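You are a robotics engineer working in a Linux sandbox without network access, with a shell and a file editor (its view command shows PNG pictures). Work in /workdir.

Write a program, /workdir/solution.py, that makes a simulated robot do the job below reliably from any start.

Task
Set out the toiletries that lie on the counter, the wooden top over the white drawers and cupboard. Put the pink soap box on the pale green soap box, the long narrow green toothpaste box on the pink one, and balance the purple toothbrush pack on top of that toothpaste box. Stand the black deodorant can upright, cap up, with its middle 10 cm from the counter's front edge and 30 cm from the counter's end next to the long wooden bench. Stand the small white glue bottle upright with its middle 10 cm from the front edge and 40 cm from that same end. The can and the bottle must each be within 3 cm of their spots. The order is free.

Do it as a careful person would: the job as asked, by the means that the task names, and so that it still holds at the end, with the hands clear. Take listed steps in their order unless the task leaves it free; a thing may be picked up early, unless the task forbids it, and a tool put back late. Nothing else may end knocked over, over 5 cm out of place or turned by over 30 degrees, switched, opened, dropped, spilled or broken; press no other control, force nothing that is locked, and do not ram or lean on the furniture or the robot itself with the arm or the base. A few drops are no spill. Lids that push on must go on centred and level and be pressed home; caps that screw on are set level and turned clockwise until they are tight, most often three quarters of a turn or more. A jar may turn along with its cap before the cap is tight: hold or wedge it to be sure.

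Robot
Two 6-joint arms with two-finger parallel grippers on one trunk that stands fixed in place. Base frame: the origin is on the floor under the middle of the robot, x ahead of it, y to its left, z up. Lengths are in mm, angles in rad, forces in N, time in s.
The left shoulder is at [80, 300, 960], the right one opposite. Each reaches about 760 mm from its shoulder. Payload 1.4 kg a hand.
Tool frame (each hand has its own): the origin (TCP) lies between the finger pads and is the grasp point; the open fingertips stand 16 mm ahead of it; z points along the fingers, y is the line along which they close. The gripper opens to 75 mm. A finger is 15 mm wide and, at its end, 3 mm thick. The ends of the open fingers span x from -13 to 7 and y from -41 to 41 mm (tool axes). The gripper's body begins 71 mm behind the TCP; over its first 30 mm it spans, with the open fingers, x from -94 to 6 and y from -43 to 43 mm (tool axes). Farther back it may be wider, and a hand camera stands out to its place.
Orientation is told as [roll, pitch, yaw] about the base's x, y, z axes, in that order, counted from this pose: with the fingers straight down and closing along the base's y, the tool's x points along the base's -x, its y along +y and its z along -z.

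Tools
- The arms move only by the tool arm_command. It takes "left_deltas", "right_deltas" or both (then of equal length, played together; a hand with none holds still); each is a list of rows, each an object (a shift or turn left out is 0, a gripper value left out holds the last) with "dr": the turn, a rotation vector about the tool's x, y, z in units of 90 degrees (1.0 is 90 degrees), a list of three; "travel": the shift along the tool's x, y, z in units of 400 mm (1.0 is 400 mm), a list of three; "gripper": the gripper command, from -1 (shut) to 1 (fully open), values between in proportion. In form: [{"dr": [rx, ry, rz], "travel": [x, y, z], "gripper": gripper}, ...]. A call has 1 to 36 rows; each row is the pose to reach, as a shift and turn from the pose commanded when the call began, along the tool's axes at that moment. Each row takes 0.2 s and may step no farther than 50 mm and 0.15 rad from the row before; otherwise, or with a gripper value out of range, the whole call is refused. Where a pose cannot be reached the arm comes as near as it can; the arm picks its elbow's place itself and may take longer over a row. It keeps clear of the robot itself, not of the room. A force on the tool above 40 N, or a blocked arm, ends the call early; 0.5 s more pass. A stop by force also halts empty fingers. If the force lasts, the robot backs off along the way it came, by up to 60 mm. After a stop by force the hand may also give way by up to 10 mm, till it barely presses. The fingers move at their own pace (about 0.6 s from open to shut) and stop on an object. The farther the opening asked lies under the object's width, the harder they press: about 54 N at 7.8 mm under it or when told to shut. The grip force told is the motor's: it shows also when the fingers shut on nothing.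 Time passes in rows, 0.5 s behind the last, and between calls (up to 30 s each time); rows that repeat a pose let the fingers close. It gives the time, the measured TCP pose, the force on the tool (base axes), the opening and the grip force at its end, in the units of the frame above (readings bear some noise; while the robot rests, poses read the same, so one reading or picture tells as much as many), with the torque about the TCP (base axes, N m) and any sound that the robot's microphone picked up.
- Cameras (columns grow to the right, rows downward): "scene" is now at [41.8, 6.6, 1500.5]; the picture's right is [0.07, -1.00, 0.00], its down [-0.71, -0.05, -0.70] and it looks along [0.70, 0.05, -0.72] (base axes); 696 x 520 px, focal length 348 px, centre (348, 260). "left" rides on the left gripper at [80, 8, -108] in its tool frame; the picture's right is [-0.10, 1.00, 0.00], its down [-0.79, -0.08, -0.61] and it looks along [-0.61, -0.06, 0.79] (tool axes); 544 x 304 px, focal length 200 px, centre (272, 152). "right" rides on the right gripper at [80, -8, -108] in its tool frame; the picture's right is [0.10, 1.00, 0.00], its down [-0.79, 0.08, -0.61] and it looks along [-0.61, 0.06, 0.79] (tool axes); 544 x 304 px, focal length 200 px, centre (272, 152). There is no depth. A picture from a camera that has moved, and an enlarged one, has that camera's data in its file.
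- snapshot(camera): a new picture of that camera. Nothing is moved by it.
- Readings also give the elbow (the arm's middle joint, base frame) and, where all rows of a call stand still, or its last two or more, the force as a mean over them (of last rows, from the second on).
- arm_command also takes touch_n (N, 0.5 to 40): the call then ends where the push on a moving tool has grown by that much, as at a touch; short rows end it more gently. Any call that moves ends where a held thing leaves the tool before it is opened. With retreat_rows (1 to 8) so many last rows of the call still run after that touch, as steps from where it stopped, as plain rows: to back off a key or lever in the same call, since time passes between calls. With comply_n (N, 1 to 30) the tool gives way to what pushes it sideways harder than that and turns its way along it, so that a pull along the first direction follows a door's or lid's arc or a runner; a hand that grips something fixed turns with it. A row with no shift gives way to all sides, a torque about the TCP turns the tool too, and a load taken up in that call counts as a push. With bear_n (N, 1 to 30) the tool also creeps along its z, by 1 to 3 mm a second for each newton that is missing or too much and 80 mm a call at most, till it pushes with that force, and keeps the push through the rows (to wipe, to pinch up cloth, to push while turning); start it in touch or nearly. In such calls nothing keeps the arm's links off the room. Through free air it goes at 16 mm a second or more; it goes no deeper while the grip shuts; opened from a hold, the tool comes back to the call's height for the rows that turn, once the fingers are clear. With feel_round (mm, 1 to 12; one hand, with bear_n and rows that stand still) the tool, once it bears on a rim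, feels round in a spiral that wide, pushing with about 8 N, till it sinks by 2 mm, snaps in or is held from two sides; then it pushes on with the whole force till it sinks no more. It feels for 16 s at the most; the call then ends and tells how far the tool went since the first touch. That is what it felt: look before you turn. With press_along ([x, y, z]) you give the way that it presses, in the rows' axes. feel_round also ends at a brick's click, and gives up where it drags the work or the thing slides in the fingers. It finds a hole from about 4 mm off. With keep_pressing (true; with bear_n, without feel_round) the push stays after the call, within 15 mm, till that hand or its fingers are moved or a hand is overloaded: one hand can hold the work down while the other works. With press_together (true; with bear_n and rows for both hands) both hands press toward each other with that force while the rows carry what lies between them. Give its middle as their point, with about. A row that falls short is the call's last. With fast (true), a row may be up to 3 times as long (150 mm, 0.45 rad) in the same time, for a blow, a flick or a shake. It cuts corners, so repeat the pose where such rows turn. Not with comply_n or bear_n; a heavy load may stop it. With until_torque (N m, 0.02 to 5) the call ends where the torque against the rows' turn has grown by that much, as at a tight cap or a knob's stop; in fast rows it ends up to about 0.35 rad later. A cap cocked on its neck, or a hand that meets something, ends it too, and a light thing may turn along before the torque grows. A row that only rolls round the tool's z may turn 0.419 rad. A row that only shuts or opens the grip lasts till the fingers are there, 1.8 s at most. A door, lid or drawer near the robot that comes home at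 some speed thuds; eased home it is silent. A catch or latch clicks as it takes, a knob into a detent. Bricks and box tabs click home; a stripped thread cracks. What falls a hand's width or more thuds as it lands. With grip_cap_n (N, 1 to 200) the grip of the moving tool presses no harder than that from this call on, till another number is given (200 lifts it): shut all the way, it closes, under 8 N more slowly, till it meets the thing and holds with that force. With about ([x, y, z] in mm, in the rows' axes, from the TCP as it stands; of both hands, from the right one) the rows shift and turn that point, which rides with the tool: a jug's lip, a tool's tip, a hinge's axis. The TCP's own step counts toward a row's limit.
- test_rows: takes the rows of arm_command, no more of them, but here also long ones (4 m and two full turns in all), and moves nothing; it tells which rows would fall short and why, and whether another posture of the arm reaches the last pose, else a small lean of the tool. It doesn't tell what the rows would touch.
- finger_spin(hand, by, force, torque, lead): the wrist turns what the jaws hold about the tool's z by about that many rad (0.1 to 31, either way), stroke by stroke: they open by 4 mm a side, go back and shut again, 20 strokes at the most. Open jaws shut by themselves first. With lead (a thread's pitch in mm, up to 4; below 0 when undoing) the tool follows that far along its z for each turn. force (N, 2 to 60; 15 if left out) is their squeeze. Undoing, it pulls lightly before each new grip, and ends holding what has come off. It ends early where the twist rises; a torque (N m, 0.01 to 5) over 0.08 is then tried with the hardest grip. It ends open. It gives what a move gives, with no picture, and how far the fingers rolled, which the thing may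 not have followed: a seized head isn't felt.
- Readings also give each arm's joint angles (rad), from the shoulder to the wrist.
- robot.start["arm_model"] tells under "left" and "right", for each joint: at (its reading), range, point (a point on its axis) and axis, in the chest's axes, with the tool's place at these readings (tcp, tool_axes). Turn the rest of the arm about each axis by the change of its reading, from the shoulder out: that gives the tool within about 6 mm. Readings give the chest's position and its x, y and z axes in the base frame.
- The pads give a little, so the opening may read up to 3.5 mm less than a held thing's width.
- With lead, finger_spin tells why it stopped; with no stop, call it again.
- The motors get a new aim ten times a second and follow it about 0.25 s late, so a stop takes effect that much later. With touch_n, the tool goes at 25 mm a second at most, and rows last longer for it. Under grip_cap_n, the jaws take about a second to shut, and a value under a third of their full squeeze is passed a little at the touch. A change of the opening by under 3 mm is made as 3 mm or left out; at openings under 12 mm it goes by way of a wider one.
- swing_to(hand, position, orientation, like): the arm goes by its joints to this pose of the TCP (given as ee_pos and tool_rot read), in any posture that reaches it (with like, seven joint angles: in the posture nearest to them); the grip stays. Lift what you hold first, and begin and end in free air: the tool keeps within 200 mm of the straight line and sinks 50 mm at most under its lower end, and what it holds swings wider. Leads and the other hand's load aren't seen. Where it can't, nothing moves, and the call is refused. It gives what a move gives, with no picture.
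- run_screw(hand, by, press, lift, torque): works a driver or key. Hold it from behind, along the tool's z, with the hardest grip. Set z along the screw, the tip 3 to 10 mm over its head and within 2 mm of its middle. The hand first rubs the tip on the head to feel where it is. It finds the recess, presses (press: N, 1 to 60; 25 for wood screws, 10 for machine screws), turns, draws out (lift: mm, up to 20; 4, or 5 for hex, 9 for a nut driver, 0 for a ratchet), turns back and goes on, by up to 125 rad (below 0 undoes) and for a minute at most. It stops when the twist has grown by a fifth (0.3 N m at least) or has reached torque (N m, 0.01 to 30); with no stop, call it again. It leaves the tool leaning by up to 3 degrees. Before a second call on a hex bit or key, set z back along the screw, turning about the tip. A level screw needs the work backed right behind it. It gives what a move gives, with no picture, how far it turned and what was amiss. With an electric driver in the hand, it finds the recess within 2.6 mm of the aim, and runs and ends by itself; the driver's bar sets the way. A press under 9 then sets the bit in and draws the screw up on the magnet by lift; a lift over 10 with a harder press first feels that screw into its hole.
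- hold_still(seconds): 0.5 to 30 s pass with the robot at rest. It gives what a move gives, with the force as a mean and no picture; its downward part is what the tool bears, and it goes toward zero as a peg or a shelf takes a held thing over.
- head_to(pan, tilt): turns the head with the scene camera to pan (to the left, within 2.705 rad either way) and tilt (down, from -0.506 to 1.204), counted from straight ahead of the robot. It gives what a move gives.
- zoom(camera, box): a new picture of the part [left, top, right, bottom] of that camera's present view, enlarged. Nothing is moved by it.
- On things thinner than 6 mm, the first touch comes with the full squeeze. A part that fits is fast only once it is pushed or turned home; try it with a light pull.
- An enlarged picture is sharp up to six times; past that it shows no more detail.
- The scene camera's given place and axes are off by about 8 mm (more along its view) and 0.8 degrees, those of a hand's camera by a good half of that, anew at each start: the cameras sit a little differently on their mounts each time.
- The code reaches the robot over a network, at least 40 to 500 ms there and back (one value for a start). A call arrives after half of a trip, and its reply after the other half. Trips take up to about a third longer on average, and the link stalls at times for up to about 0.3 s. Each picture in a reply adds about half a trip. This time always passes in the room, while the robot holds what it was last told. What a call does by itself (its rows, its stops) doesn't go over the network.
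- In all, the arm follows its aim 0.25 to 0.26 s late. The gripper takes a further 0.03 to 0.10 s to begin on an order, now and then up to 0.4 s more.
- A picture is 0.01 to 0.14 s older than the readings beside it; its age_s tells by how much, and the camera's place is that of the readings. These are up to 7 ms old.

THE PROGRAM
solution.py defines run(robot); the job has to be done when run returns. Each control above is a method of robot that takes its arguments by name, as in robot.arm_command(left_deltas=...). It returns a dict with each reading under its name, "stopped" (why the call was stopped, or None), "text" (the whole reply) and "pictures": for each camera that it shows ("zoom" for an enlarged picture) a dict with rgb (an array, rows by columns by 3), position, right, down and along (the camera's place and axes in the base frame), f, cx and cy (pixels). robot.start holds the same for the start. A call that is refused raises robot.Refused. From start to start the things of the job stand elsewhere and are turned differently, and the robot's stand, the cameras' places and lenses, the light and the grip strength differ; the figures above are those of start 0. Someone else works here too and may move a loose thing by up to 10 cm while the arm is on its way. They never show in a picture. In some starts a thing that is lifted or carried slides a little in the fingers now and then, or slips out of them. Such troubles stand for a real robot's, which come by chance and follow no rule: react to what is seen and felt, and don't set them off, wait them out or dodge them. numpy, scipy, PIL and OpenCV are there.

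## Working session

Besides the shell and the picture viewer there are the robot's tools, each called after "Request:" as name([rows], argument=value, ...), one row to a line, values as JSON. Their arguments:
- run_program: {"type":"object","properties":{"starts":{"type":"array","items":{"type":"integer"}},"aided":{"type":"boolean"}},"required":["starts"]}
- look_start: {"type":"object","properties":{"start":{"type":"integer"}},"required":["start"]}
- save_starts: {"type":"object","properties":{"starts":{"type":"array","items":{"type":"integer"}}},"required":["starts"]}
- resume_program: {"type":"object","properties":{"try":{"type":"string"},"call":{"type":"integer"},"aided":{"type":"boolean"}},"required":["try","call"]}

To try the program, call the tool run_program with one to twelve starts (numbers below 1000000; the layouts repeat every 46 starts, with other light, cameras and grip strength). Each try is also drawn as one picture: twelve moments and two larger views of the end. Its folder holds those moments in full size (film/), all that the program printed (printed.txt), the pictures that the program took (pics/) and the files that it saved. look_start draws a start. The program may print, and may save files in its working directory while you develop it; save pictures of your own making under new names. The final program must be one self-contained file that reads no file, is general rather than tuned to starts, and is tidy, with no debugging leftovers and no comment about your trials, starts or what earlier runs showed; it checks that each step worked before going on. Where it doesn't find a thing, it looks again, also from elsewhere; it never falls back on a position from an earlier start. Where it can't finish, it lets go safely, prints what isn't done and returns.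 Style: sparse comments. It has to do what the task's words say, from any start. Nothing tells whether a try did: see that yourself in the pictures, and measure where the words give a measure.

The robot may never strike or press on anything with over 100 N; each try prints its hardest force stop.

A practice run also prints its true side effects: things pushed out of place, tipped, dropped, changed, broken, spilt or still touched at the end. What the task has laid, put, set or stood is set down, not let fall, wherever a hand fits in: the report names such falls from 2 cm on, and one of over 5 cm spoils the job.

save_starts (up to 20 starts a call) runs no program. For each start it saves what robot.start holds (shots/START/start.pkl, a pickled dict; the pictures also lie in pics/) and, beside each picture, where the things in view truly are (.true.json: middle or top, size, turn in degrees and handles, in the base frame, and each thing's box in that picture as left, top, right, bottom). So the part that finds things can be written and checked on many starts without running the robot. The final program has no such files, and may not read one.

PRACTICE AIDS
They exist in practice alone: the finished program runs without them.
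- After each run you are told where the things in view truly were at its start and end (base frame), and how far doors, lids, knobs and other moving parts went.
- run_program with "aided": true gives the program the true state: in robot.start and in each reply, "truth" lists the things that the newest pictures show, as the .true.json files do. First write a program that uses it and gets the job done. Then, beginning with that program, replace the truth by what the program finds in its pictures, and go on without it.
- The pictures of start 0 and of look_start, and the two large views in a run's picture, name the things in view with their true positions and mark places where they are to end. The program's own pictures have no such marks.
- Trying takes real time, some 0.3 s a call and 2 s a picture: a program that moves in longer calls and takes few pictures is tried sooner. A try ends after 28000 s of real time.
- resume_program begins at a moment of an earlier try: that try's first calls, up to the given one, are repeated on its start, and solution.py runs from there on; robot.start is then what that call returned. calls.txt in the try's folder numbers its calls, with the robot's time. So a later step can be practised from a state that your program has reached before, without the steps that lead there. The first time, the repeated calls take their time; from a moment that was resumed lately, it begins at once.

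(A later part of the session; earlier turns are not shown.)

Request:
run_program(starts=[22,2,101,104,107,108,109,110,111,112,113,115])

```text
start 22: the program ran to its end; ended at 346 s after 190 calls; force stops 0; side effects: none; picture: runs/019_start22/film.png
truly, at the start (base frame, mm): soap box middle [477.0, 21.0, 915.0], turned -62.0 degrees; soap box middle [453.0, -186.0, 915.0], turned -13.0 degrees; toothpaste box middle [631.0, -274.0, 917.0], turned 82.0 degrees; toothbrush pack middle [717.0, -201.0, 907.0], turned -89.0 degrees; deodorant can middle [470.0, 278.0, 924.0], turned 180.0 degrees; counter top [668.0, 130.0, 900.0], turned 90.0 degrees; glue bottle middle [582.0, 183.0, 944.0], turned -105.0 degrees; deodorant cap middle [470.0, 328.0, 924.0], turned 180.0 degrees; glue cap middle [582.0, 183.0, 993.0], turned -105.0 degrees; orange juice bottle middle [580.0, 460.0, 1016.0], turned -100.0 degrees; drink can middle [540.0, 560.0, 957.0], turned -100.0 degrees; top drawer unit drawer middle [627.0, 430.0, 781.0], slid to 0.0 (shut 0.0, open 475.0); right stock cupboard door middle [427.0, -219.0, 511.0], turned to 0.0 degrees (shut 0.0, open 108.0); lid middle [580.0, 460.0, 1129.0], turned -100.0 degrees; second drawer unit drawer middle [627.0, 430.0, 637.0], slid to 0.0 (shut 0.0, open 475.0)
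truly, at the end (base frame, mm): soap box middle [451.0, -183.0, 946.0], turned -36.0 degrees; soap box middle [453.0, -186.0, 915.0], turned -13.0 degrees; toothpaste box middle [449.0, -183.0, 979.0], turned -37.0 degrees; toothbrush pack middle [452.0, -184.0, 1003.0], turned 144.0 degrees; deodorant can middle [492.0, 337.0, 958.0], turned 172.0 degrees; counter top [668.0, 130.0, 900.0], turned 90.0 degrees; glue bottle middle [487.0, 238.0, 944.0], turned -83.0 degrees; deodorant cap middle [492.0, 337.0, 1008.0], turned 172.0 degrees; drink can middle [540.0, 560.0, 957.0], turned -100.0 degrees; lid middle [580.0, 460.0, 1129.0], turned -100.0 degrees; orange juice bottle middle [580.0, 460.0, 1016.0], turned -100.0 degrees
truly, parts that move: top drawer unit drawer slides from 0 (shut) to 475 (open) mm: 0 at the start, 0 to 0 on the way, 0 at the end; right stock cupboard door turns from 0 (shut) to 108 (open) degrees: 0 at the start, 0 to 0 on the way, 0 at the end; second drawer unit drawer slides from 0 (shut) to 475 (open) mm: 0 at the start, 0 to 0 on the way, 0 at the end; left stock cupboard door turns from 0 (shut) to 108 (open) degrees: 0 at the start, 0 to 0 on the way, 0 at the end; light switch rocker turns from -7 (shut) to 7 (open) degrees: 7 at the start, 7 to 7 on the way, 7 at the end
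can glue >paste pink paste >pack pack [190:All toiletries are set out.] real 624

start 2: the program ran to its end; ended at 431 s after 234 calls; force stops 0; side effects: none; picture: runs/019_start2/film.png
truly, at the start (base frame, mm): soap box middle [495.0, -30.0, 915.0], turned -169.0 degrees; soap box middle [521.0, -161.0, 915.0], turned -158.0 degrees; toothpaste box middle [558.0, -288.0, 917.0], turned 21.0 degrees; toothbrush pack middle [732.0, -244.0, 907.0], turned -60.0 degrees; deodorant can middle [520.0, 228.0, 924.0], turned 180.0 degrees; glue bottle middle [662.0, 80.0, 944.0], turned -50.0 degrees; deodorant cap middle [520.0, 278.0, 924.0], turned 180.0 degrees; orange juice bottle middle [630.0, 410.0, 1016.0], turned -100.0 degrees; drink can middle [590.0, 510.0, 957.0], turned -100.0 degrees; top drawer unit drawer middle [677.0, 380.0, 781.0], slid to 0.0 (shut 0.0, open 475.0); lid middle [630.0, 410.0, 1129.0], turned -100.0 degrees; glue cap middle [662.0, 80.0, 993.0], turned -50.0 degrees; second drawer unit drawer middle [677.0, 380.0, 637.0], slid to 0.0 (shut 0.0, open 475.0); right stock cupboard door middle [477.0, -269.0, 511.0], turned to 0.0 degrees (shut 0.0, open 108.0)
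truly, at the end (base frame, mm): soap box middle [522.0, -162.0, 946.0], turned -158.0 degrees; soap box middle [521.0, -161.0, 915.0], turned -158.0 degrees; toothpaste box middle [522.0, -161.0, 979.0], turned 22.0 degrees; toothbrush pack middle [522.0, -162.0, 1003.0], turned 20.0 degrees; deodorant can middle [538.0, 289.0, 958.0], turned 156.0 degrees; counter top [718.0, 80.0, 900.0], turned 90.0 degrees; glue bottle middle [535.0, 187.0, 944.0], turned 29.0 degrees; deodorant cap middle [538.0, 289.0, 1008.0], turned 156.0 degrees; drink can middle [590.0, 510.0, 957.0], turned -100.0 degrees
truly, parts that move: top drawer unit drawer slides from 0 (shut) to 475 (open) mm: 0 at the start, 0 to 0 on the way, 0 at the end; second drawer unit drawer slides from 0 (shut) to 475 (open) mm: 0 at the start, 0 to 0 on the way, 0 at the end; right stock cupboard door turns from 0 (shut) to 108 (open) degrees: 0 at the start, 0 to 0 on the way, 0 at the end; left stock cupboard door turns from 0 (shut) to 108 (open) degrees: 0 at the start, 0 to 0 on the way, 0 at the end; light switch rocker turns from -7 (shut) to 7 (open) degrees: 7 at the start, 7 to 7 on the way, 7 at the end
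can [42:the hand's camera does not bear the map out] [49:the hand's camera does not bear the map out] [55:the hand's camera does not bear the map out] can glue pink paste >pack pack [234:All toiletries are set out.] real 749

start 101: the program ran to its end; ended at 347 s after 206 calls; force stops 0; side effects: none; picture: runs/019_start101/film.png
truly, at the start (base frame, mm): soap box middle [528.0, -15.0, 915.0], turned -46.0 degrees; soap box middle [481.0, -270.0, 915.0], turned -112.0 degrees; toothpaste box middle [522.0, -383.0, 917.0], turned -165.0 degrees; toothbrush pack middle [716.0, -219.0, 907.0], turned 137.0 degrees; deodorant can middle [520.0, 228.0, 924.0], turned 180.0 degrees; counter top [718.0, 80.0, 900.0], turned 90.0 degrees; glue bottle middle [654.0, 155.0, 944.0], turned 113.0 degrees; deodorant cap middle [520.0, 278.0, 924.0], turned 180.0 degrees; orange juice bottle middle [630.0, 410.0, 1016.0], turned -100.0 degrees; drink can middle [590.0, 510.0, 957.0], turned -100.0 degrees; top drawer unit drawer middle [677.0, 380.0, 781.0], slid to 0.0 (shut 0.0, open 475.0); glue cap middle [654.0, 155.0, 993.0], turned 112.0 degrees; lid middle [630.0, 410.0, 1129.0], turned -100.0 degrees; second drawer unit drawer middle [677.0, 380.0, 637.0], slid to 0.0 (shut 0.0, open 475.0); right stock cupboard door middle [477.0, -269.0, 511.0], turned to 0.0 degrees (shut 0.0, open 108.0)
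truly, at the end (base frame, mm): soap box middle [483.0, -272.0, 946.0], turned 67.0 degrees; soap box middle [481.0, -270.0, 915.0], turned -112.0 degrees; toothpaste box middle [483.0, -274.0, 979.0], turned -113.0 degrees; toothbrush pack middle [485.0, -273.0, 1003.0], turned -129.0 degrees; deodorant can middle [537.0, 291.0, 958.0], turned 163.0 degrees; counter top [718.0, 80.0, 900.0], turned 90.0 degrees; glue bottle middle [535.0, 185.0, 944.0], turned 149.0 degrees; deodorant cap middle [537.0, 291.0, 1008.0], turned 163.0 degrees; drink can middle [590.0, 510.0, 957.0], turned -100.0 degrees
truly, parts that move: top drawer unit drawer slides from 0 (shut) to 475 (open) mm: 0 at the start, 0 to 0 on the way, 0 at the end; second drawer unit drawer slides from 0 (shut) to 475 (open) mm: 0 at the start, 0 to 0 on the way, 0 at the end; right stock cupboard door turns from 0 (shut) to 108 (open) degrees: 0 at the start, 0 to 0 on the way, 0 at the end; left stock cupboard door turns from 0 (shut) to 108 (open) degrees: 0 at the start, 0 to 0 on the way, 0 at the end
can glue >pink >pack pink paste pack [206:All toiletries are set out.] real 620

start 104: the program ran to its end; ended at 368 s after 189 calls; force stops 0; side effects: none; picture: runs/019_start104/film.png
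truly, at the start (base frame, mm): soap box middle [512.0, 0.0, 915.0], turned -177.0 degrees; soap box middle [504.0, -86.0, 915.0], turned 176.0 degrees; toothpaste box middle [508.0, -238.0, 917.0], turned -159.0 degrees; toothbrush pack middle [642.0, -243.0, 907.0], turned -80.0 degrees; deodorant can middle [520.0, 278.0, 924.0], turned 180.0 degrees; counter top [718.0, 130.0, 900.0], turned 90.0 degrees; glue bottle middle [657.0, 274.0, 944.0], turned -43.0 degrees; glue cap middle [657.0, 274.0, 993.0], turned -43.0 degrees; orange juice bottle middle [630.0, 460.0, 1016.0], turned -100.0 degrees; top drawer unit drawer middle [677.0, 430.0, 781.0], slid to 0.0 (shut 0.0, open 475.0); drink can middle [590.0, 560.0, 957.0], turned -100.0 degrees; lid middle [630.0, 460.0, 1129.0], turned -100.0 degrees; second drawer unit drawer middle [677.0, 430.0, 637.0], slid to 0.0 (shut 0.0, open 475.0); right stock cupboard door middle [477.0, -219.0, 511.0], turned to 0.0 degrees (shut 0.0, open 108.0); left stock cupboard door middle [477.0, 79.0, 511.0], turned to 0.0 degrees (shut 0.0, open 108.0)
truly, at the end (base frame, mm): soap box middle [503.0, -86.0, 946.0], turned 176.0 degrees; soap box middle [504.0, -86.0, 915.0], turned 176.0 degrees; toothpaste box middle [503.0, -85.0, 979.0], turned 176.0 degrees; toothbrush pack middle [500.0, -84.0, 1003.0], turned -5.0 degrees; deodorant can middle [541.0, 338.0, 958.0], turned 174.0 degrees; counter top [718.0, 130.0, 900.0], turned 90.0 degrees; glue bottle middle [534.0, 231.0, 944.0], turned -21.0 degrees; deodorant cap middle [541.0, 338.0, 1008.0], turned 174.0 degrees
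truly, parts that move: top drawer unit drawer slides from 0 (shut) to 475 (open) mm: 0 at the start, 0 to 0 on the way, 0 at the end; second drawer unit drawer slides from 0 (shut) to 475 (open) mm: 0 at the start, 0 to 0 on the way, 0 at the end; right stock cupboard door turns from 0 (shut) to 108 (open) degrees: 0 at the start, 0 to 0 on the way, 0 at the end; left stock cupboard door turns from 0 (shut) to 108 (open) degrees: 0 at the start, 0 to 0 on the way, 0 at the end
can glue pink [81:the pink soap box is not where it was seen] pink paste >pack pack [189:All toiletries are set out.] real 668

start 107: the program ran to its end; ended at 479 s after 246 calls; force stops 0; side effects: none; picture: runs/019_start107/film.png
truly, at the start (base frame, mm): soap box middle [468.0, 52.0, 915.0], turned 168.0 degrees; soap box middle [433.0, -117.0, 915.0], turned -71.0 degrees; toothpaste box middle [481.0, -247.0, 917.0], turned -37.0 degrees; toothbrush pack middle [681.0, -112.0, 907.0], turned -27.0 degrees; deodorant can middle [470.0, 278.0, 924.0], turned 180.0 degrees; counter top [668.0, 130.0, 900.0], turned 90.0 degrees; glue bottle middle [577.0, 188.0, 944.0], turned -161.0 degrees; deodorant cap middle [470.0, 328.0, 924.0], turned 180.0 degrees; glue cap middle [577.0, 188.0, 993.0], turned -161.0 degrees; orange juice bottle middle [580.0, 460.0, 1016.0], turned -100.0 degrees; drink can middle [540.0, 560.0, 957.0], turned -100.0 degrees; top drawer unit drawer middle [627.0, 430.0, 781.0], slid to 0.0 (shut 0.0, open 475.0); right stock cupboard door middle [427.0, -219.0, 511.0], turned to 0.0 degrees (shut 0.0, open 108.0); lid middle [580.0, 460.0, 1129.0], turned -100.0 degrees; second drawer unit drawer middle [627.0, 430.0, 637.0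], slid to 0.0 (shut 0.0, open 475.0)
truly, at the end (base frame, mm): soap box middle [435.0, -117.0, 946.0], turned 110.0 degrees; soap box middle [433.0, -117.0, 915.0], turned -71.0 degrees; toothpaste box middle [435.0, -117.0, 979.0], turned 79.0 degrees; toothbrush pack middle [436.0, -117.0, 1003.0], turned 79.0 degrees; deodorant can middle [492.0, 338.0, 958.0], turned 173.0 degrees; counter top [668.0, 130.0, 900.0], turned 90.0 degrees; glue bottle middle [487.0, 236.0, 944.0], turned -121.0 degrees; deodorant cap middle [492.0, 338.0, 1008.0], turned 173.0 degrees; drink can middle [540.0, 560.0, 957.0], turned -100.0 degrees; lid middle [580.0, 460.0, 1129.0], turned -100.0 degrees; orange juice bottle middle [580.0, 460.0, 1016.0], turned -100.0 degrees; glue cap middle [487.0, 236.0, 993.0], turned -121.0 degrees
truly, parts that move: top drawer unit drawer slides from 0 (shut) to 475 (open) mm: 0 at the start, 0 to 0 on the way, 0 at the end; right stock cupboard door turns from 0 (shut) to 108 (open) degrees: 0 at the start, 0 to 0 on the way, 0 at the end; second drawer unit drawer slides from 0 (shut) to 475 (open) mm: 0 at the start, 0 to 0 on the way, 0 at the end; light switch rocker turns from -7 (shut) to 7 (open) degrees: 7 at the start, 7 to 7 on the way, 7 at the end; left stock cupboard door turns from 0 (shut) to 108 (open) degrees: 0 at the start, 0 to 0 on the way, 0 at the end
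can glue >pack [80:the toothbrush pack is not where it was seen] >pack >pack >pack >pack pink paste pack [246:All toiletries are set out.] real 801

start 108: the program ran to its end; ended at 259 s after 158 calls; force stops 0; side effects: none; picture: runs/019_start108/film.png
truly, at the start (base frame, mm): soap box middle [479.0, 97.0, 915.0], turned -152.0 degrees; soap box middle [470.0, -45.0, 915.0], turned 11.0 degrees; toothpaste box middle [433.0, -211.0, 917.0], turned -80.0 degrees; toothbrush pack middle [612.0, -294.0, 907.0], turned 1.0 degrees; deodorant can middle [470.0, 328.0, 924.0], turned 180.0 degrees; counter top [668.0, 180.0, 900.0], turned 90.0 degrees; glue bottle middle [576.0, 376.0, 944.0], turned 141.0 degrees; deodorant cap middle [470.0, 378.0, 924.0], turned 180.0 degrees; glue cap middle [576.0, 376.0, 993.0], turned 141.0 degrees; orange juice bottle middle [580.0, 510.0, 1016.0], turned -100.0 degrees; top drawer unit drawer middle [627.0, 480.0, 781.0], slid to 0.0 (shut 0.0, open 475.0); drink can middle [540.0, 610.0, 957.0], turned -100.0 degrees; right stock cupboard door middle [427.0, -169.0, 511.0], turned to 0.0 degrees (shut 0.0, open 108.0); lid middle [580.0, 510.0, 1129.0], turned -100.0 degrees; left stock cupboard door middle [427.0, 129.0, 511.0], turned to 0.0 degrees (shut 0.0, open 108.0); second drawer unit drawer middle [627.0, 480.0, 637.0], slid to 0.0 (shut 0.0, open 475.0)
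truly, at the end (base frame, mm): soap box middle [469.0, -43.0, 946.0], turned -169.0 degrees; soap box middle [470.0, -45.0, 915.0], turned 11.0 degrees; toothpaste box middle [468.0, -42.0, 979.0], turned -169.0 degrees; toothbrush pack middle [469.0, -43.0, 1003.0], turned 10.0 degrees; deodorant can middle [490.0, 387.0, 958.0], turned 67.0 degrees; counter top [668.0, 180.0, 900.0], turned 90.0 degrees; glue bottle middle [490.0, 288.0, 944.0], turned 57.0 degrees; deodorant cap middle [490.0, 387.0, 1008.0], turned 67.0 degrees; drink can middle [540.0, 610.0, 957.0], turned -100.0 degrees; glue cap middle [490.0, 288.0, 993.0], turned 57.0 degrees; lid middle [580.0, 510.0, 1129.0], turned -100.0 degrees; orange juice bottle middle [580.0, 510.0, 1016.0], turned -100.0 degrees
truly, parts that move: top drawer unit drawer slides from 0 (shut) to 475 (open) mm: 0 at the start, 0 to 0 on the way, 0 at the end; right stock cupboard door turns from 0 (shut) to 108 (open) degrees: 0 at the start, 0 to 0 on the way, 0 at the end; left stock cupboard door turns from 0 (shut) to 108 (open) degrees: 0 at the start, 0 to 0 on the way, 0 at the end; second drawer unit drawer slides from 0 (shut) to 475 (open) mm: 0 at the start, 0 to 0 on the way, 0 at the end
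can glue pink paste pack [158:All toiletries are set out.] real 502

start 109: the program ran to its end; ended at 298 s after 167 calls; force stops 0; side effects: none; picture: runs/019_start109/film.png
truly, at the start (base frame, mm): soap box middle [481.0, 134.0, 915.0], turned 90.0 degrees; soap box middle [429.0, -110.0, 915.0], turned -178.0 degrees; toothpaste box middle [482.0, -264.0, 917.0], turned 127.0 degrees; toothbrush pack middle [698.0, -137.0, 907.0], turned 156.0 degrees; deodorant can middle [470.0, 278.0, 924.0], turned 180.0 degrees; counter top [668.0, 130.0, 900.0], turned 90.0 degrees; glue bottle middle [610.0, 175.0, 944.0], turned -101.0 degrees; deodorant cap middle [470.0, 328.0, 924.0], turned 180.0 degrees; orange juice bottle middle [580.0, 460.0, 1016.0], turned -100.0 degrees; glue cap middle [610.0, 175.0, 993.0], turned -101.0 degrees; drink can middle [540.0, 560.0, 957.0], turned -100.0 degrees; top drawer unit drawer middle [627.0, 430.0, 781.0], slid to 0.0 (shut 0.0, open 475.0); right stock cupboard door middle [427.0, -219.0, 511.0], turned to 0.0 degrees (shut 0.0, open 108.0); lid middle [580.0, 460.0, 1129.0], turned -100.0 degrees; second drawer unit drawer middle [627.0, 430.0, 637.0], slid to 0.0 (shut 0.0, open 475.0)
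truly, at the end (base frame, mm): soap box middle [433.0, -108.0, 946.0], turned 3.0 degrees; soap box middle [429.0, -110.0, 915.0], turned -178.0 degrees; toothpaste box middle [432.0, -108.0, 979.0], turned -177.0 degrees; toothbrush pack middle [431.0, -101.0, 1003.0], turned -177.0 degrees; deodorant can middle [489.0, 339.0, 958.0], turned 174.0 degrees; counter top [668.0, 130.0, 900.0], turned 90.0 degrees; glue bottle middle [485.0, 234.0, 944.0], turned -44.0 degrees; deodorant cap middle [489.0, 339.0, 1008.0], turned 174.0 degrees; drink can middle [540.0, 560.0, 957.0], turned -100.0 degrees; lid middle [580.0, 460.0, 1129.0], turned -100.0 degrees; orange juice bottle middle [580.0, 460.0, 1016.0], turned -100.0 degrees; glue cap middle [485.0, 234.0, 993.0], turned -44.0 degrees
truly, parts that move: top drawer unit drawer slides from 0 (shut) to 475 (open) mm: 0 at the start, 0 to 0 on the way, 0 at the end; right stock cupboard door turns from 0 (shut) to 108 (open) degrees: 0 at the start, 0 to 0 on the way, 0 at the end; second drawer unit drawer slides from 0 (shut) to 475 (open) mm: 0 at the start, 0 to 0 on the way, 0 at the end; left stock cupboard door turns from 0 (shut) to 108 (open) degrees: 0 at the start, 0 to 0 on the way, 0 at the end; light switch rocker turns from -7 (shut) to 7 (open) degrees: 7 at the start, 7 to 7 on the way, 7 at the end
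can glue pink >pack paste pack [167:All toiletries are set out.] real 560

start 110: the program ran to its end; ended at 439 s after 253 calls; force stops 0; side effects: none; picture: runs/019_start110/film.png
truly, at the start (base frame, mm): soap box middle [534.0, -109.0, 915.0], turned 159.0 degrees; soap box middle [549.0, -217.0, 915.0], turned 10.0 degrees; toothpaste box middle [604.0, -371.0, 917.0], turned -117.0 degrees; toothbrush pack middle [768.0, -273.0, 907.0], turned 44.0 degrees; deodorant can middle [570.0, 178.0, 924.0], turned 180.0 degrees; counter top [768.0, 30.0, 900.0], turned 90.0 degrees; glue bottle middle [672.0, 50.0, 944.0], turned 155.0 degrees; deodorant cap middle [570.0, 228.0, 924.0], turned 180.0 degrees; drink can middle [640.0, 460.0, 957.0], turned -100.0 degrees; orange juice bottle middle [680.0, 360.0, 1016.0], turned -100.0 degrees; top drawer unit drawer middle [727.0, 330.0, 781.0], slid to 0.0 (shut 0.0, open 475.0); lid middle [680.0, 360.0, 1129.0], turned -100.0 degrees; glue cap middle [672.0, 50.0, 993.0], turned 155.0 degrees; right stock cupboard door middle [527.0, -319.0, 511.0], turned to 0.0 degrees (shut 0.0, open 108.0); second drawer unit drawer middle [727.0, 330.0, 637.0], slid to 0.0 (shut 0.0, open 475.0)
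truly, at the end (base frame, mm): soap box middle [550.0, -217.0, 946.0], turned -170.0 degrees; soap box middle [549.0, -217.0, 915.0], turned 10.0 degrees; toothpaste box middle [549.0, -216.0, 979.0], turned -171.0 degrees; toothbrush pack middle [553.0, -215.0, 1003.0], turned 9.0 degrees; deodorant can middle [592.0, 237.0, 958.0], turned 178.0 degrees; counter top [768.0, 30.0, 900.0], turned 90.0 degrees; glue bottle middle [587.0, 136.0, 944.0], turned -150.0 degrees
truly, parts that move: top drawer unit drawer slides from 0 (shut) to 475 (open) mm: 0 at the start, 0 to 0 on the way, 0 at the end; right stock cupboard door turns from 0 (shut) to 108 (open) degrees: 0 at the start, 0 to 0 on the way, 0 at the end; second drawer unit drawer slides from 0 (shut) to 475 (open) mm: 0 at the start, 0 to 0 on the way, 0 at the end; left stock cupboard door turns from 0 (shut) to 108 (open) degrees: 0 at the start, 0 to 0 on the way, 0 at the end
can glue pink paste >pack >pack >pack >pack >pack pack [253:All toiletries are set out.] real 726

start 111: the program ran to its end; ended at 477 s after 246 calls; force stops 0; side effects: none; picture: runs/019_start111/film.png
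truly, at the start (base frame, mm): soap box middle [463.0, 121.0, 915.0], turned 80.0 degrees; soap box middle [435.0, -143.0, 915.0], turned 119.0 degrees; toothpaste box middle [465.0, -337.0, 917.0], turned -157.0 degrees; toothbrush pack middle [620.0, -160.0, 907.0], turned 94.0 degrees; deodorant can middle [470.0, 278.0, 924.0], turned 180.0 degrees; counter top [668.0, 130.0, 900.0], turned 90.0 degrees; glue bottle middle [587.0, 267.0, 944.0], turned -118.0 degrees; deodorant cap middle [470.0, 328.0, 924.0], turned 180.0 degrees; glue cap middle [587.0, 267.0, 993.0], turned -118.0 degrees; orange juice bottle middle [580.0, 460.0, 1016.0], turned -100.0 degrees; drink can middle [540.0, 560.0, 957.0], turned -100.0 degrees; top drawer unit drawer middle [627.0, 430.0, 781.0], slid to 0.0 (shut 0.0, open 475.0); right stock cupboard door middle [427.0, -219.0, 511.0], turned to 0.0 degrees (shut 0.0, open 108.0); lid middle [580.0, 460.0, 1129.0], turned -100.0 degrees; second drawer unit drawer middle [627.0, 430.0, 637.0], slid to 0.0 (shut 0.0, open 475.0)
truly, at the end (base frame, mm): soap box middle [435.0, -142.0, 946.0], turned -46.0 degrees; soap box middle [435.0, -143.0, 915.0], turned 120.0 degrees; toothpaste box middle [436.0, -141.0, 979.0], turned 142.0 degrees; toothbrush pack middle [439.0, -143.0, 1003.0], turned 142.0 degrees; deodorant can middle [490.0, 339.0, 958.0], turned 174.0 degrees; counter top [668.0, 130.0, 900.0], turned 90.0 degrees; glue bottle middle [486.0, 235.0, 944.0], turned -93.0 degrees; deodorant cap middle [490.0, 339.0, 1008.0], turned 174.0 degrees; drink can middle [540.0, 560.0, 957.0], turned -100.0 degrees; lid middle [580.0, 460.0, 1129.0], turned -100.0 degrees; orange juice bottle middle [580.0, 460.0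, 1016.0], turned -100.0 degrees; glue cap middle [486.0, 235.0, 993.0], turned -93.0 degrees
truly, parts that move: top drawer unit drawer slides from 0 (shut) to 475 (open) mm: 0 at the start, 0 to 0 on the way, 0 at the end; right stock cupboard door turns from 0 (shut) to 108 (open) degrees: 0 at the start, 0 to 0 on the way, 0 at the end; second drawer unit drawer slides from 0 (shut) to 475 (open) mm: 0 at the start, 0 to 0 on the way, 0 at the end; left stock cupboard door turns from 0 (shut) to 108 (open) degrees: 0 at the start, 0 to 0 on the way, 0 at the end
can glue >pack >pack >pack >pack pink paste pack [246:All toiletries are set out.] real 783

start 112: the program ran to its end; ended at 292 s after 170 calls; force stops 0; side effects: none; picture: runs/019_start112/film.png
truly, at the start (base frame, mm): soap box middle [444.0, 172.0, 915.0], turned 121.0 degrees; soap box middle [439.0, -37.0, 915.0], turned -167.0 degrees; toothpaste box middle [481.0, -234.0, 917.0], turned 142.0 degrees; toothbrush pack middle [647.0, -220.0, 907.0], turned -93.0 degrees; deodorant can middle [470.0, 328.0, 924.0], turned 180.0 degrees; counter top [668.0, 180.0, 900.0], turned 90.0 degrees; glue bottle middle [600.0, 264.0, 944.0], turned 27.0 degrees; deodorant cap middle [470.0, 378.0, 924.0], turned 180.0 degrees; glue cap middle [600.0, 264.0, 993.0], turned 26.0 degrees; orange juice bottle middle [580.0, 510.0, 1016.0], turned -100.0 degrees; top drawer unit drawer middle [627.0, 480.0, 781.0], slid to 0.0 (shut 0.0, open 475.0); drink can middle [540.0, 610.0, 957.0], turned -100.0 degrees; right stock cupboard door middle [427.0, -169.0, 511.0], turned to 0.0 degrees (shut 0.0, open 108.0); lid middle [580.0, 510.0, 1129.0], turned -100.0 degrees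; left stock cupboard door middle [427.0, 129.0, 511.0], turned to 0.0 degrees (shut 0.0, open 108.0); second drawer unit drawer middle [627.0, 480.0, 637.0], slid to 0.0 (shut 0.0, open 475.0)
truly, at the end (base frame, mm): soap box middle [438.0, -39.0, 946.0], turned -168.0 degrees; soap box middle [439.0, -37.0, 915.0], turned -167.0 degrees; toothpaste box middle [437.0, -38.0, 979.0], turned -168.0 degrees; toothbrush pack middle [438.0, -38.0, 1003.0], turned 12.0 degrees; deodorant can middle [491.0, 388.0, 958.0], turned -173.0 degrees; counter top [668.0, 180.0, 900.0], turned 90.0 degrees; glue bottle middle [490.0, 290.0, 944.0], turned 58.0 degrees; deodorant cap middle [491.0, 388.0, 1008.0], turned -173.0 degrees; drink can middle [540.0, 610.0, 957.0], turned -100.0 degrees; glue cap middle [490.0, 290.0, 993.0], turned 58.0 degrees; lid middle [580.0, 510.0, 1129.0], turned -100.0 degrees; orange juice bottle middle [580.0, 510.0, 1016.0], turned -100.0 degrees
truly, parts that move: top drawer unit drawer slides from 0 (shut) to 475 (open) mm: 0 at the start, 0 to 0 on the way, 0 at the end; right stock cupboard door turns from 0 (shut) to 108 (open) degrees: 0 at the start, 0 to 0 on the way, 0 at the end; left stock cupboard door turns from 0 (shut) to 108 (open) degrees: 0 at the start, 0 to 0 on the way, 0 at the end; second drawer unit drawer slides from 0 (shut) to 475 (open) mm: 0 at the start, 0 to 0 on the way, 0 at the end; light switch rocker turns from -7 (shut) to 7 (open) degrees: 7 at the start, 7 to 7 on the way, 7 at the end
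can glue >pack pink paste pack [170:All toiletries are set out.] real 541

start 113: the program ran to its end; ended at 336 s after 175 calls; force stops 0; side effects: none; picture: runs/019_start113/film.png
truly, at the start (base frame, mm): soap box middle [428.0, -52.0, 915.0], turned 157.0 degrees; soap box middle [432.0, -152.0, 915.0], turned -176.0 degrees; toothpaste box middle [529.0, -338.0, 917.0], turned 75.0 degrees; toothbrush pack middle [719.0, -288.0, 907.0], turned -167.0 degrees; deodorant can middle [470.0, 228.0, 924.0], turned 180.0 degrees; counter top [668.0, 80.0, 900.0], turned 90.0 degrees; glue bottle middle [589.0, 152.0, 944.0], turned 116.0 degrees; deodorant cap middle [470.0, 278.0, 924.0], turned 180.0 degrees; orange juice bottle middle [580.0, 410.0, 1016.0], turned -100.0 degrees; drink can middle [540.0, 510.0, 957.0], turned -100.0 degrees; glue cap middle [589.0, 152.0, 993.0], turned 116.0 degrees; top drawer unit drawer middle [627.0, 380.0, 781.0], slid to 0.0 (shut 0.0, open 475.0); lid middle [580.0, 410.0, 1129.0], turned -100.0 degrees; right stock cupboard door middle [427.0, -269.0, 511.0], turned to 0.0 degrees (shut 0.0, open 108.0); second drawer unit drawer middle [627.0, 380.0, 637.0], slid to 0.0 (shut 0.0, open 475.0)
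truly, at the end (base frame, mm): soap box middle [432.0, -152.0, 946.0], turned -176.0 degrees; soap box middle [432.0, -152.0, 915.0], turned -176.0 degrees; toothpaste box middle [431.0, -152.0, 979.0], turned 4.0 degrees; toothbrush pack middle [434.0, -151.0, 1003.0], turned -176.0 degrees; deodorant can middle [489.0, 293.0, 958.0], turned 163.0 degrees; counter top [668.0, 80.0, 900.0], turned 90.0 degrees; glue bottle middle [490.0, 191.0, 944.0], turned 146.0 degrees; drink can middle [540.0, 510.0, 957.0], turned -100.0 degrees; deodorant cap middle [489.0, 293.0, 1008.0], turned 163.0 degrees; lid middle [580.0, 410.0, 1129.0], turned -100.0 degrees; orange juice bottle middle [580.0, 410.0, 1016.0], turned -100.0 degrees
truly, parts that move: top drawer unit drawer slides from 0 (shut) to 475 (open) mm: 0 at the start, 0 to 0 on the way, 0 at the end; right stock cupboard door turns from 0 (shut) to 108 (open) degrees: 0 at the start, 0 to 0 on the way, 0 at the end; second drawer unit drawer slides from 0 (shut) to 475 (open) mm: 0 at the start, 0 to 0 on the way, 0 at the end; left stock cupboard door turns from 0 (shut) to 108 (open) degrees: 0 at the start, 0 to 0 on the way, 0 at the end; light switch rocker turns from -7 (shut) to 7 (open) degrees: 7 at the start, 7 to 7 on the way, 7 at the end
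can glue pink paste [101:the toothpaste box is not where it was seen] paste pack [140:the fingers do not get round the toothbrush pack] pack [175:All toiletries are set out.] real 590

start 115: the program ran to its end; ended at 346 s after 176 calls; force stops 0; side effects: none; picture: runs/019_start115/film.png
truly, at the start (base frame, mm): soap box middle [479.0, 28.0, 915.0], turned 32.0 degrees; soap box middle [463.0, -130.0, 915.0], turned 105.0 degrees; toothpaste box middle [467.0, -270.0, 917.0], turned -11.0 degrees; toothbrush pack middle [711.0, -130.0, 907.0], turned 174.0 degrees; deodorant can middle [470.0, 278.0, 924.0], turned 180.0 degrees; counter top [668.0, 130.0, 900.0], turned 90.0 degrees; glue bottle middle [597.0, 172.0, 944.0], turned -163.0 degrees; deodorant cap middle [470.0, 328.0, 924.0], turned 180.0 degrees; glue cap middle [597.0, 172.0, 993.0], turned -163.0 degrees; orange juice bottle middle [580.0, 460.0, 1016.0], turned -100.0 degrees; drink can middle [540.0, 560.0, 957.0], turned -100.0 degrees; top drawer unit drawer middle [627.0, 430.0, 781.0], slid to 0.0 (shut 0.0, open 475.0); right stock cupboard door middle [427.0, -219.0, 511.0], turned to 0.0 degrees (shut 0.0, open 108.0); lid middle [580.0, 460.0, 1129.0], turned -100.0 degrees; second drawer unit drawer middle [627.0, 430.0, 637.0], slid to 0.0 (shut 0.0, open 475.0)
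truly, at the end (base frame, mm): soap box middle [464.0, -132.0, 946.0], turned -75.0 degrees; soap box middle [463.0, -130.0, 915.0], turned 105.0 degrees; toothpaste box middle [465.0, -131.0, 979.0], turned 82.0 degrees; toothbrush pack middle [466.0, -129.0, 1003.0], turned -98.0 degrees; deodorant can middle [489.0, 339.0, 958.0], turned 164.0 degrees; counter top [668.0, 130.0, 900.0], turned 90.0 degrees; glue bottle middle [490.0, 238.0, 944.0], turned -127.0 degrees; deodorant cap middle [489.0, 339.0, 1008.0], turned 164.0 degrees; drink can middle [540.0, 560.0, 957.0], turned -100.0 degrees; lid middle [580.0, 460.0, 1129.0], turned -100.0 degrees; orange juice bottle middle [580.0, 460.0, 1016.0], turned -100.0 degrees
truly, parts that move: top drawer unit drawer slides from 0 (shut) to 475 (open) mm: 0 at the start, 0 to 0 on the way, 0 at the end; right stock cupboard door turns from 0 (shut) to 108 (open) degrees: 0 at the start, 0 to 0 on the way, 0 at the end; second drawer unit drawer slides from 0 (shut) to 475 (open) mm: 0 at the start, 0 to 0 on the way, 0 at the end; light switch rocker turns from -7 (shut) to 7 (open) degrees: 7 at the start, 7 to 7 on the way, 7 at the end; left stock cupboard door turns from 0 (shut) to 108 (open) degrees: 0 at the start, 0 to 0 on the way, 0 at the end
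can glue >pack pink paste pack [176:All toiletries are set out.] real 614
```

```bash
cd /workdir && cp -r src /tmp/src_019; ls runs/019_start2 | grep -v "^v"; sed -n 8,34p runs/019_start2/notes.txt | cut -c1-170; for s in 107 110 111; do echo == $s; grep "SHOVE\|survey\|FETCH pack" runs/019_start$s/notes.txt | sed -E 's/survey.*(pack:[0-9.]+(\[[^]]*\])?).*/\1/' | cut -c1-200 | tail -n +3; done; grep -B8 "do not get" runs/019_start113/notes.txt | cut -c1-170
```

```text
calls.txt
film
film.png
held.pkl
log.pkl
notes.txt
pics
printed.txt
solution.py
[34]   grip 47.6 35.0
[35]   glide 60 x 1 left [ 2.9 -2.5  2.1] F [-10.6  -2.3  -4.8]
[36] held can moved [ 0.3  0.1 -0.9] [ 0.1 -0.2  0.2] [ 1. 43.] w 47.6
[39] held can moved [ 0.   0.2 -0.4] [-0.1 -0.1 -0.1] [ 1. 44.] w 47.6
[39] look l d [-4.4 -0.3  2.7  0.8 -0.8  1.1] counter:0.93/35
[42] held can moved [-0.   0.  -0.1] [-0. -0.  0.] [ 1. 43.] w 47.6
[42] look l d [0. 0. 0. 0. 0. 0.] counter:0.79/32
[42] Trying again: the hand's camera does not bear the map out
[43] survey green:0.98 paste:0.87 pack:0.91 pink:0.80 glue:0.74 juice:0.48 drink:0.27  
[45] held can moved [ 0. -0.  0.] [-0.  0.  0.] [ 1. 44.] w 47.6
[45] look l d [ 0.5 -0.1 -0.4 -0.2  0.1 -0.1] counter:0.94/31
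[48]   glide 27 x 3 left [1.1 0.9 1. ] F [-3.6  3.  -2. ]
[49] held can moved [-0.   0.1 -0.1] [-0.  -0.1 -0. ] [ 1. 43.] w 47.6
[49] look l d [0. 0. 0. 0. 0. 0.] counter:0.77/31
[49] Trying again: the hand's camera does not bear the map out
[50] survey green:0.98 paste:0.91 pack:0.91 pink:0.82 glue:0.74 juice:0.49 drink:0.26  
[52] held can moved [ 0.   0.1 -0. ] [-0.  -0.  -0.1] [ 1. 43.] w 47.6
[52] look l d [-0. -0. -0. -0.  0. -0.] counter:0.96/32
[55] held can moved [ 0.  -0.1  0.1] [0.  0.1 0.1] [ 1. 43.] w 47.6
[55] look l d [0. 0. 0. 0. 0. 0.] counter:0.80/32
[55] Trying again: the hand's camera does not bear the map out
[56] survey green:0.98 paste:0.85 pack:0.91 pink:0.81 glue:0.73 juice:0.49 drink:0.28  
[58] held can moved [ 0.  -0.   0.1] [0.  0.1 0. ] [ 1. 44.] w 47.6
[58] look l d [-0.2 -0.6 -0.4 -0.4  0.   0.1] counter:0.96/26
[60] held can moved [ 0. -0. -0.] [-0. -0.  0.] [ 1. 44.] w 47.6
[60] look l d [ 1.   0.5  0.3  0.4 -0.  -0.1] counter:0.98/30
[61]   glide 17 x 1 left [-0.7 -0.7 -8.6] F [-1.1  0.1  2.6]
== 107
[75] pack:0.86
[75] SHOVE pack right  cost 2.7 tilt 37 at [ 73.2 -13.    0. ] [-33.9 112.6   0. ] from [ 683.3 -116.8  907.5] 152 to [ 676.2 -180.3  907.5] -165
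[85] pack:0.91[64.3 69.   0. ]
[85] SHOVE pack left PRESS cost 5.7 tilt 49 at [82.6  0.   0. ] [  7.7 159.8   0. ] from [747.6 -47.8 907.5] 153 to [ 667.6 -186.4  907.5] 153
[105] pack:0.87[ 80.2 137.1   0. ]
[105] SHOVE pack right PRESS cost 5.9 tilt 46 at [82.6  0.   0. ] [  8.6 159.8   0. ] from [747.8 -49.3 907.5] 153 to [ 667.8 -187.9  907.5] 153
[129] pack:0.90[ 79.8 138.5   0. ]
[129] SHOVE pack right PRESS cost 5.9 tilt 48 at [82.6 -0.   0. ] [  8.9 159.8   0. ] from [747.6 -49.3 907.5] 153 to [ 667.6 -187.9  907.5] 153
[151] pack:0.90[ 79.1 136.6   0. ]
[151] SHOVE pack right  cost 4.7 tilt 56 at [ 35.4 -13.    0. ] [-25.6 115.9   0. ] from [746.7 -51.3 907.5] 154 to [ 729.9 -149.   907.5] -174
[169] pack:0.91[10.2  6.5  0. ]
[194] pack:0.91
[220] pack:0.91
[220] FETCH pack right cost 8.8 tilt 49 lean 0 q [13 56 46 26  1  2] [-47.2   0.   12.3]
[246] pack:0.86
== 110
[81] pack:0.86
[109] pack:0.85
[140] pack:0.86
[140] SHOVE pack right PRESS cost 4.6 tilt 45 at [-82.6  -0.    0. ] [-155.5   37.6    0. ] from [ 767.1 -270.5  907.5] 44 to [ 628.5 -350.5  907.5] 44
[156] pack:0.86[138.7  80.3   0. ]
[156] SHOVE pack right PRESS cost 4.8 tilt 46 at [-82.6  -0.    0. ] [-155.5   37.6    0. ] from [ 767.2 -270.2  907.5] 44 to [ 628.7 -350.2  907.5] 44
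[173] pack:0.86[138.6  80.    0. ]
[173] SHOVE pack right PRESS cost 4.7 tilt 44 at [-82.6   0.    0. ] [-155.5   37.6    0. ] from [ 767.3 -270.2  907.5] 44 to [ 628.7 -350.2  907.5] 44
[188] pack:0.86[142.5  79.5   0. ]
[188] SHOVE pack right PRESS cost 4.8 tilt 44 at [-82.6   0.    0. ] [-155.1   39.4    0. ] from [ 771.2 -270.8  907.5] 44 to [ 632.7 -350.8  907.5] 44
[204] pack:0.86[141.5  79.4   0. ]
[204] SHOVE pack right PRESS cost 4.9 tilt 48 at [-82.6   0.    0. ] [-154.7   40.8    0. ] from [ 774.2 -271.4  907.5] 45 to [ 635.6 -351.4  907.5] 45
[219] pack:0.86[71.8 41.9  0. ]
[219] FETCH pack right cost 8.7 tilt 50 lean -3 q [-11  53  47  38 -36 -45] [-48.5   0.2  13.9]
[253] pack:0.89
== 111
[74] pack:0.87
[74] SHOVE pack right PRESS cost 4.2 tilt 32 at [0. 0. 0.] [144.   69.7   0. ] from [ 618.9 -164.7  907.5] 94 to [538.9 -26.1 907.5] 94
[96] pack:0.87[  80.5 -134.7    0. ]
[96] SHOVE pack right PRESS cost 4.4 tilt 33 at [0. 0. 0.] [143.9  69.9   0. ] from [ 619.4 -160.8  907.5] 94 to [539.4 -22.3 907.5] 94
[114] pack:0.86[  62.6 -103.6    0. ]
[114] SHOVE pack right PRESS cost 4.6 tilt 37 at [82.6  0.   0. ] [61.6 91.1  0. ] from [ 602.  -125.9  907.5] 94 to [506.8 -70.9 907.5] 94
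[135] pack:0.87[ 96. -52.   0.]
[135] SHOVE pack left  cost 3.0 tilt 43 at [ 73.2 -13.    0. ] [-13.3  78.3   0. ] from [ 602.8 -122.9  907.5] 94 to [ 561.8 -136.5  907.5] 123
[155] pack:0.86[-7.4 -0.6  0. ]
[184] pack:0.86
[209] pack:0.86
[209] FETCH pack left cost 7.5 tilt 49 lean 0 q [-34  52  53  26  25  23] [35.3  0.  12.3]
[246] pack:0.91[3.6 0.3 0. ]
[121] held paste moved [ 0. -0. -0.] [0. 0. 0.] [ 1. 78.] w 38.9
[121] look r d [ 0.5 -0.6 -0.1 -0.2  0.1 -0.1] counter:1.00/125 glue:0.96/33 pink:1.00/35 green:1.00/18 pack:1.00/13
[129] survey juice:0.60 paste:0.91[-2.4  1.2  0. ] can:0.93 drink:0.59 glue:0.87 pink:0.59 green:0.69 pack:0.92  
[129] FETCH pack right cost 6.5 tilt 48 lean 0 q [ 0 58 42 32 -7 -4] [-18.1   0.   12.4]
[133] look r d [-1.4  2.5  2.9 -1.8 -0.5 -1.1] counter:1.00/81 pack:1.00/35
[136]   glide 41 x 3 left [-0.7  0.3 -0.2] F [5.1 0.2 0.7]
[137] look r d [-0.2  1.4 -0.8  0.1 -0.1  0.1] counter:1.00/85 pack:1.00/45
[140]   glide 21 x 3 left [ 0.1 -0.   7.1] F [10.4 -0.5  1.1]
[140] Trying again: the fingers do not get round the toothbrush pack
```

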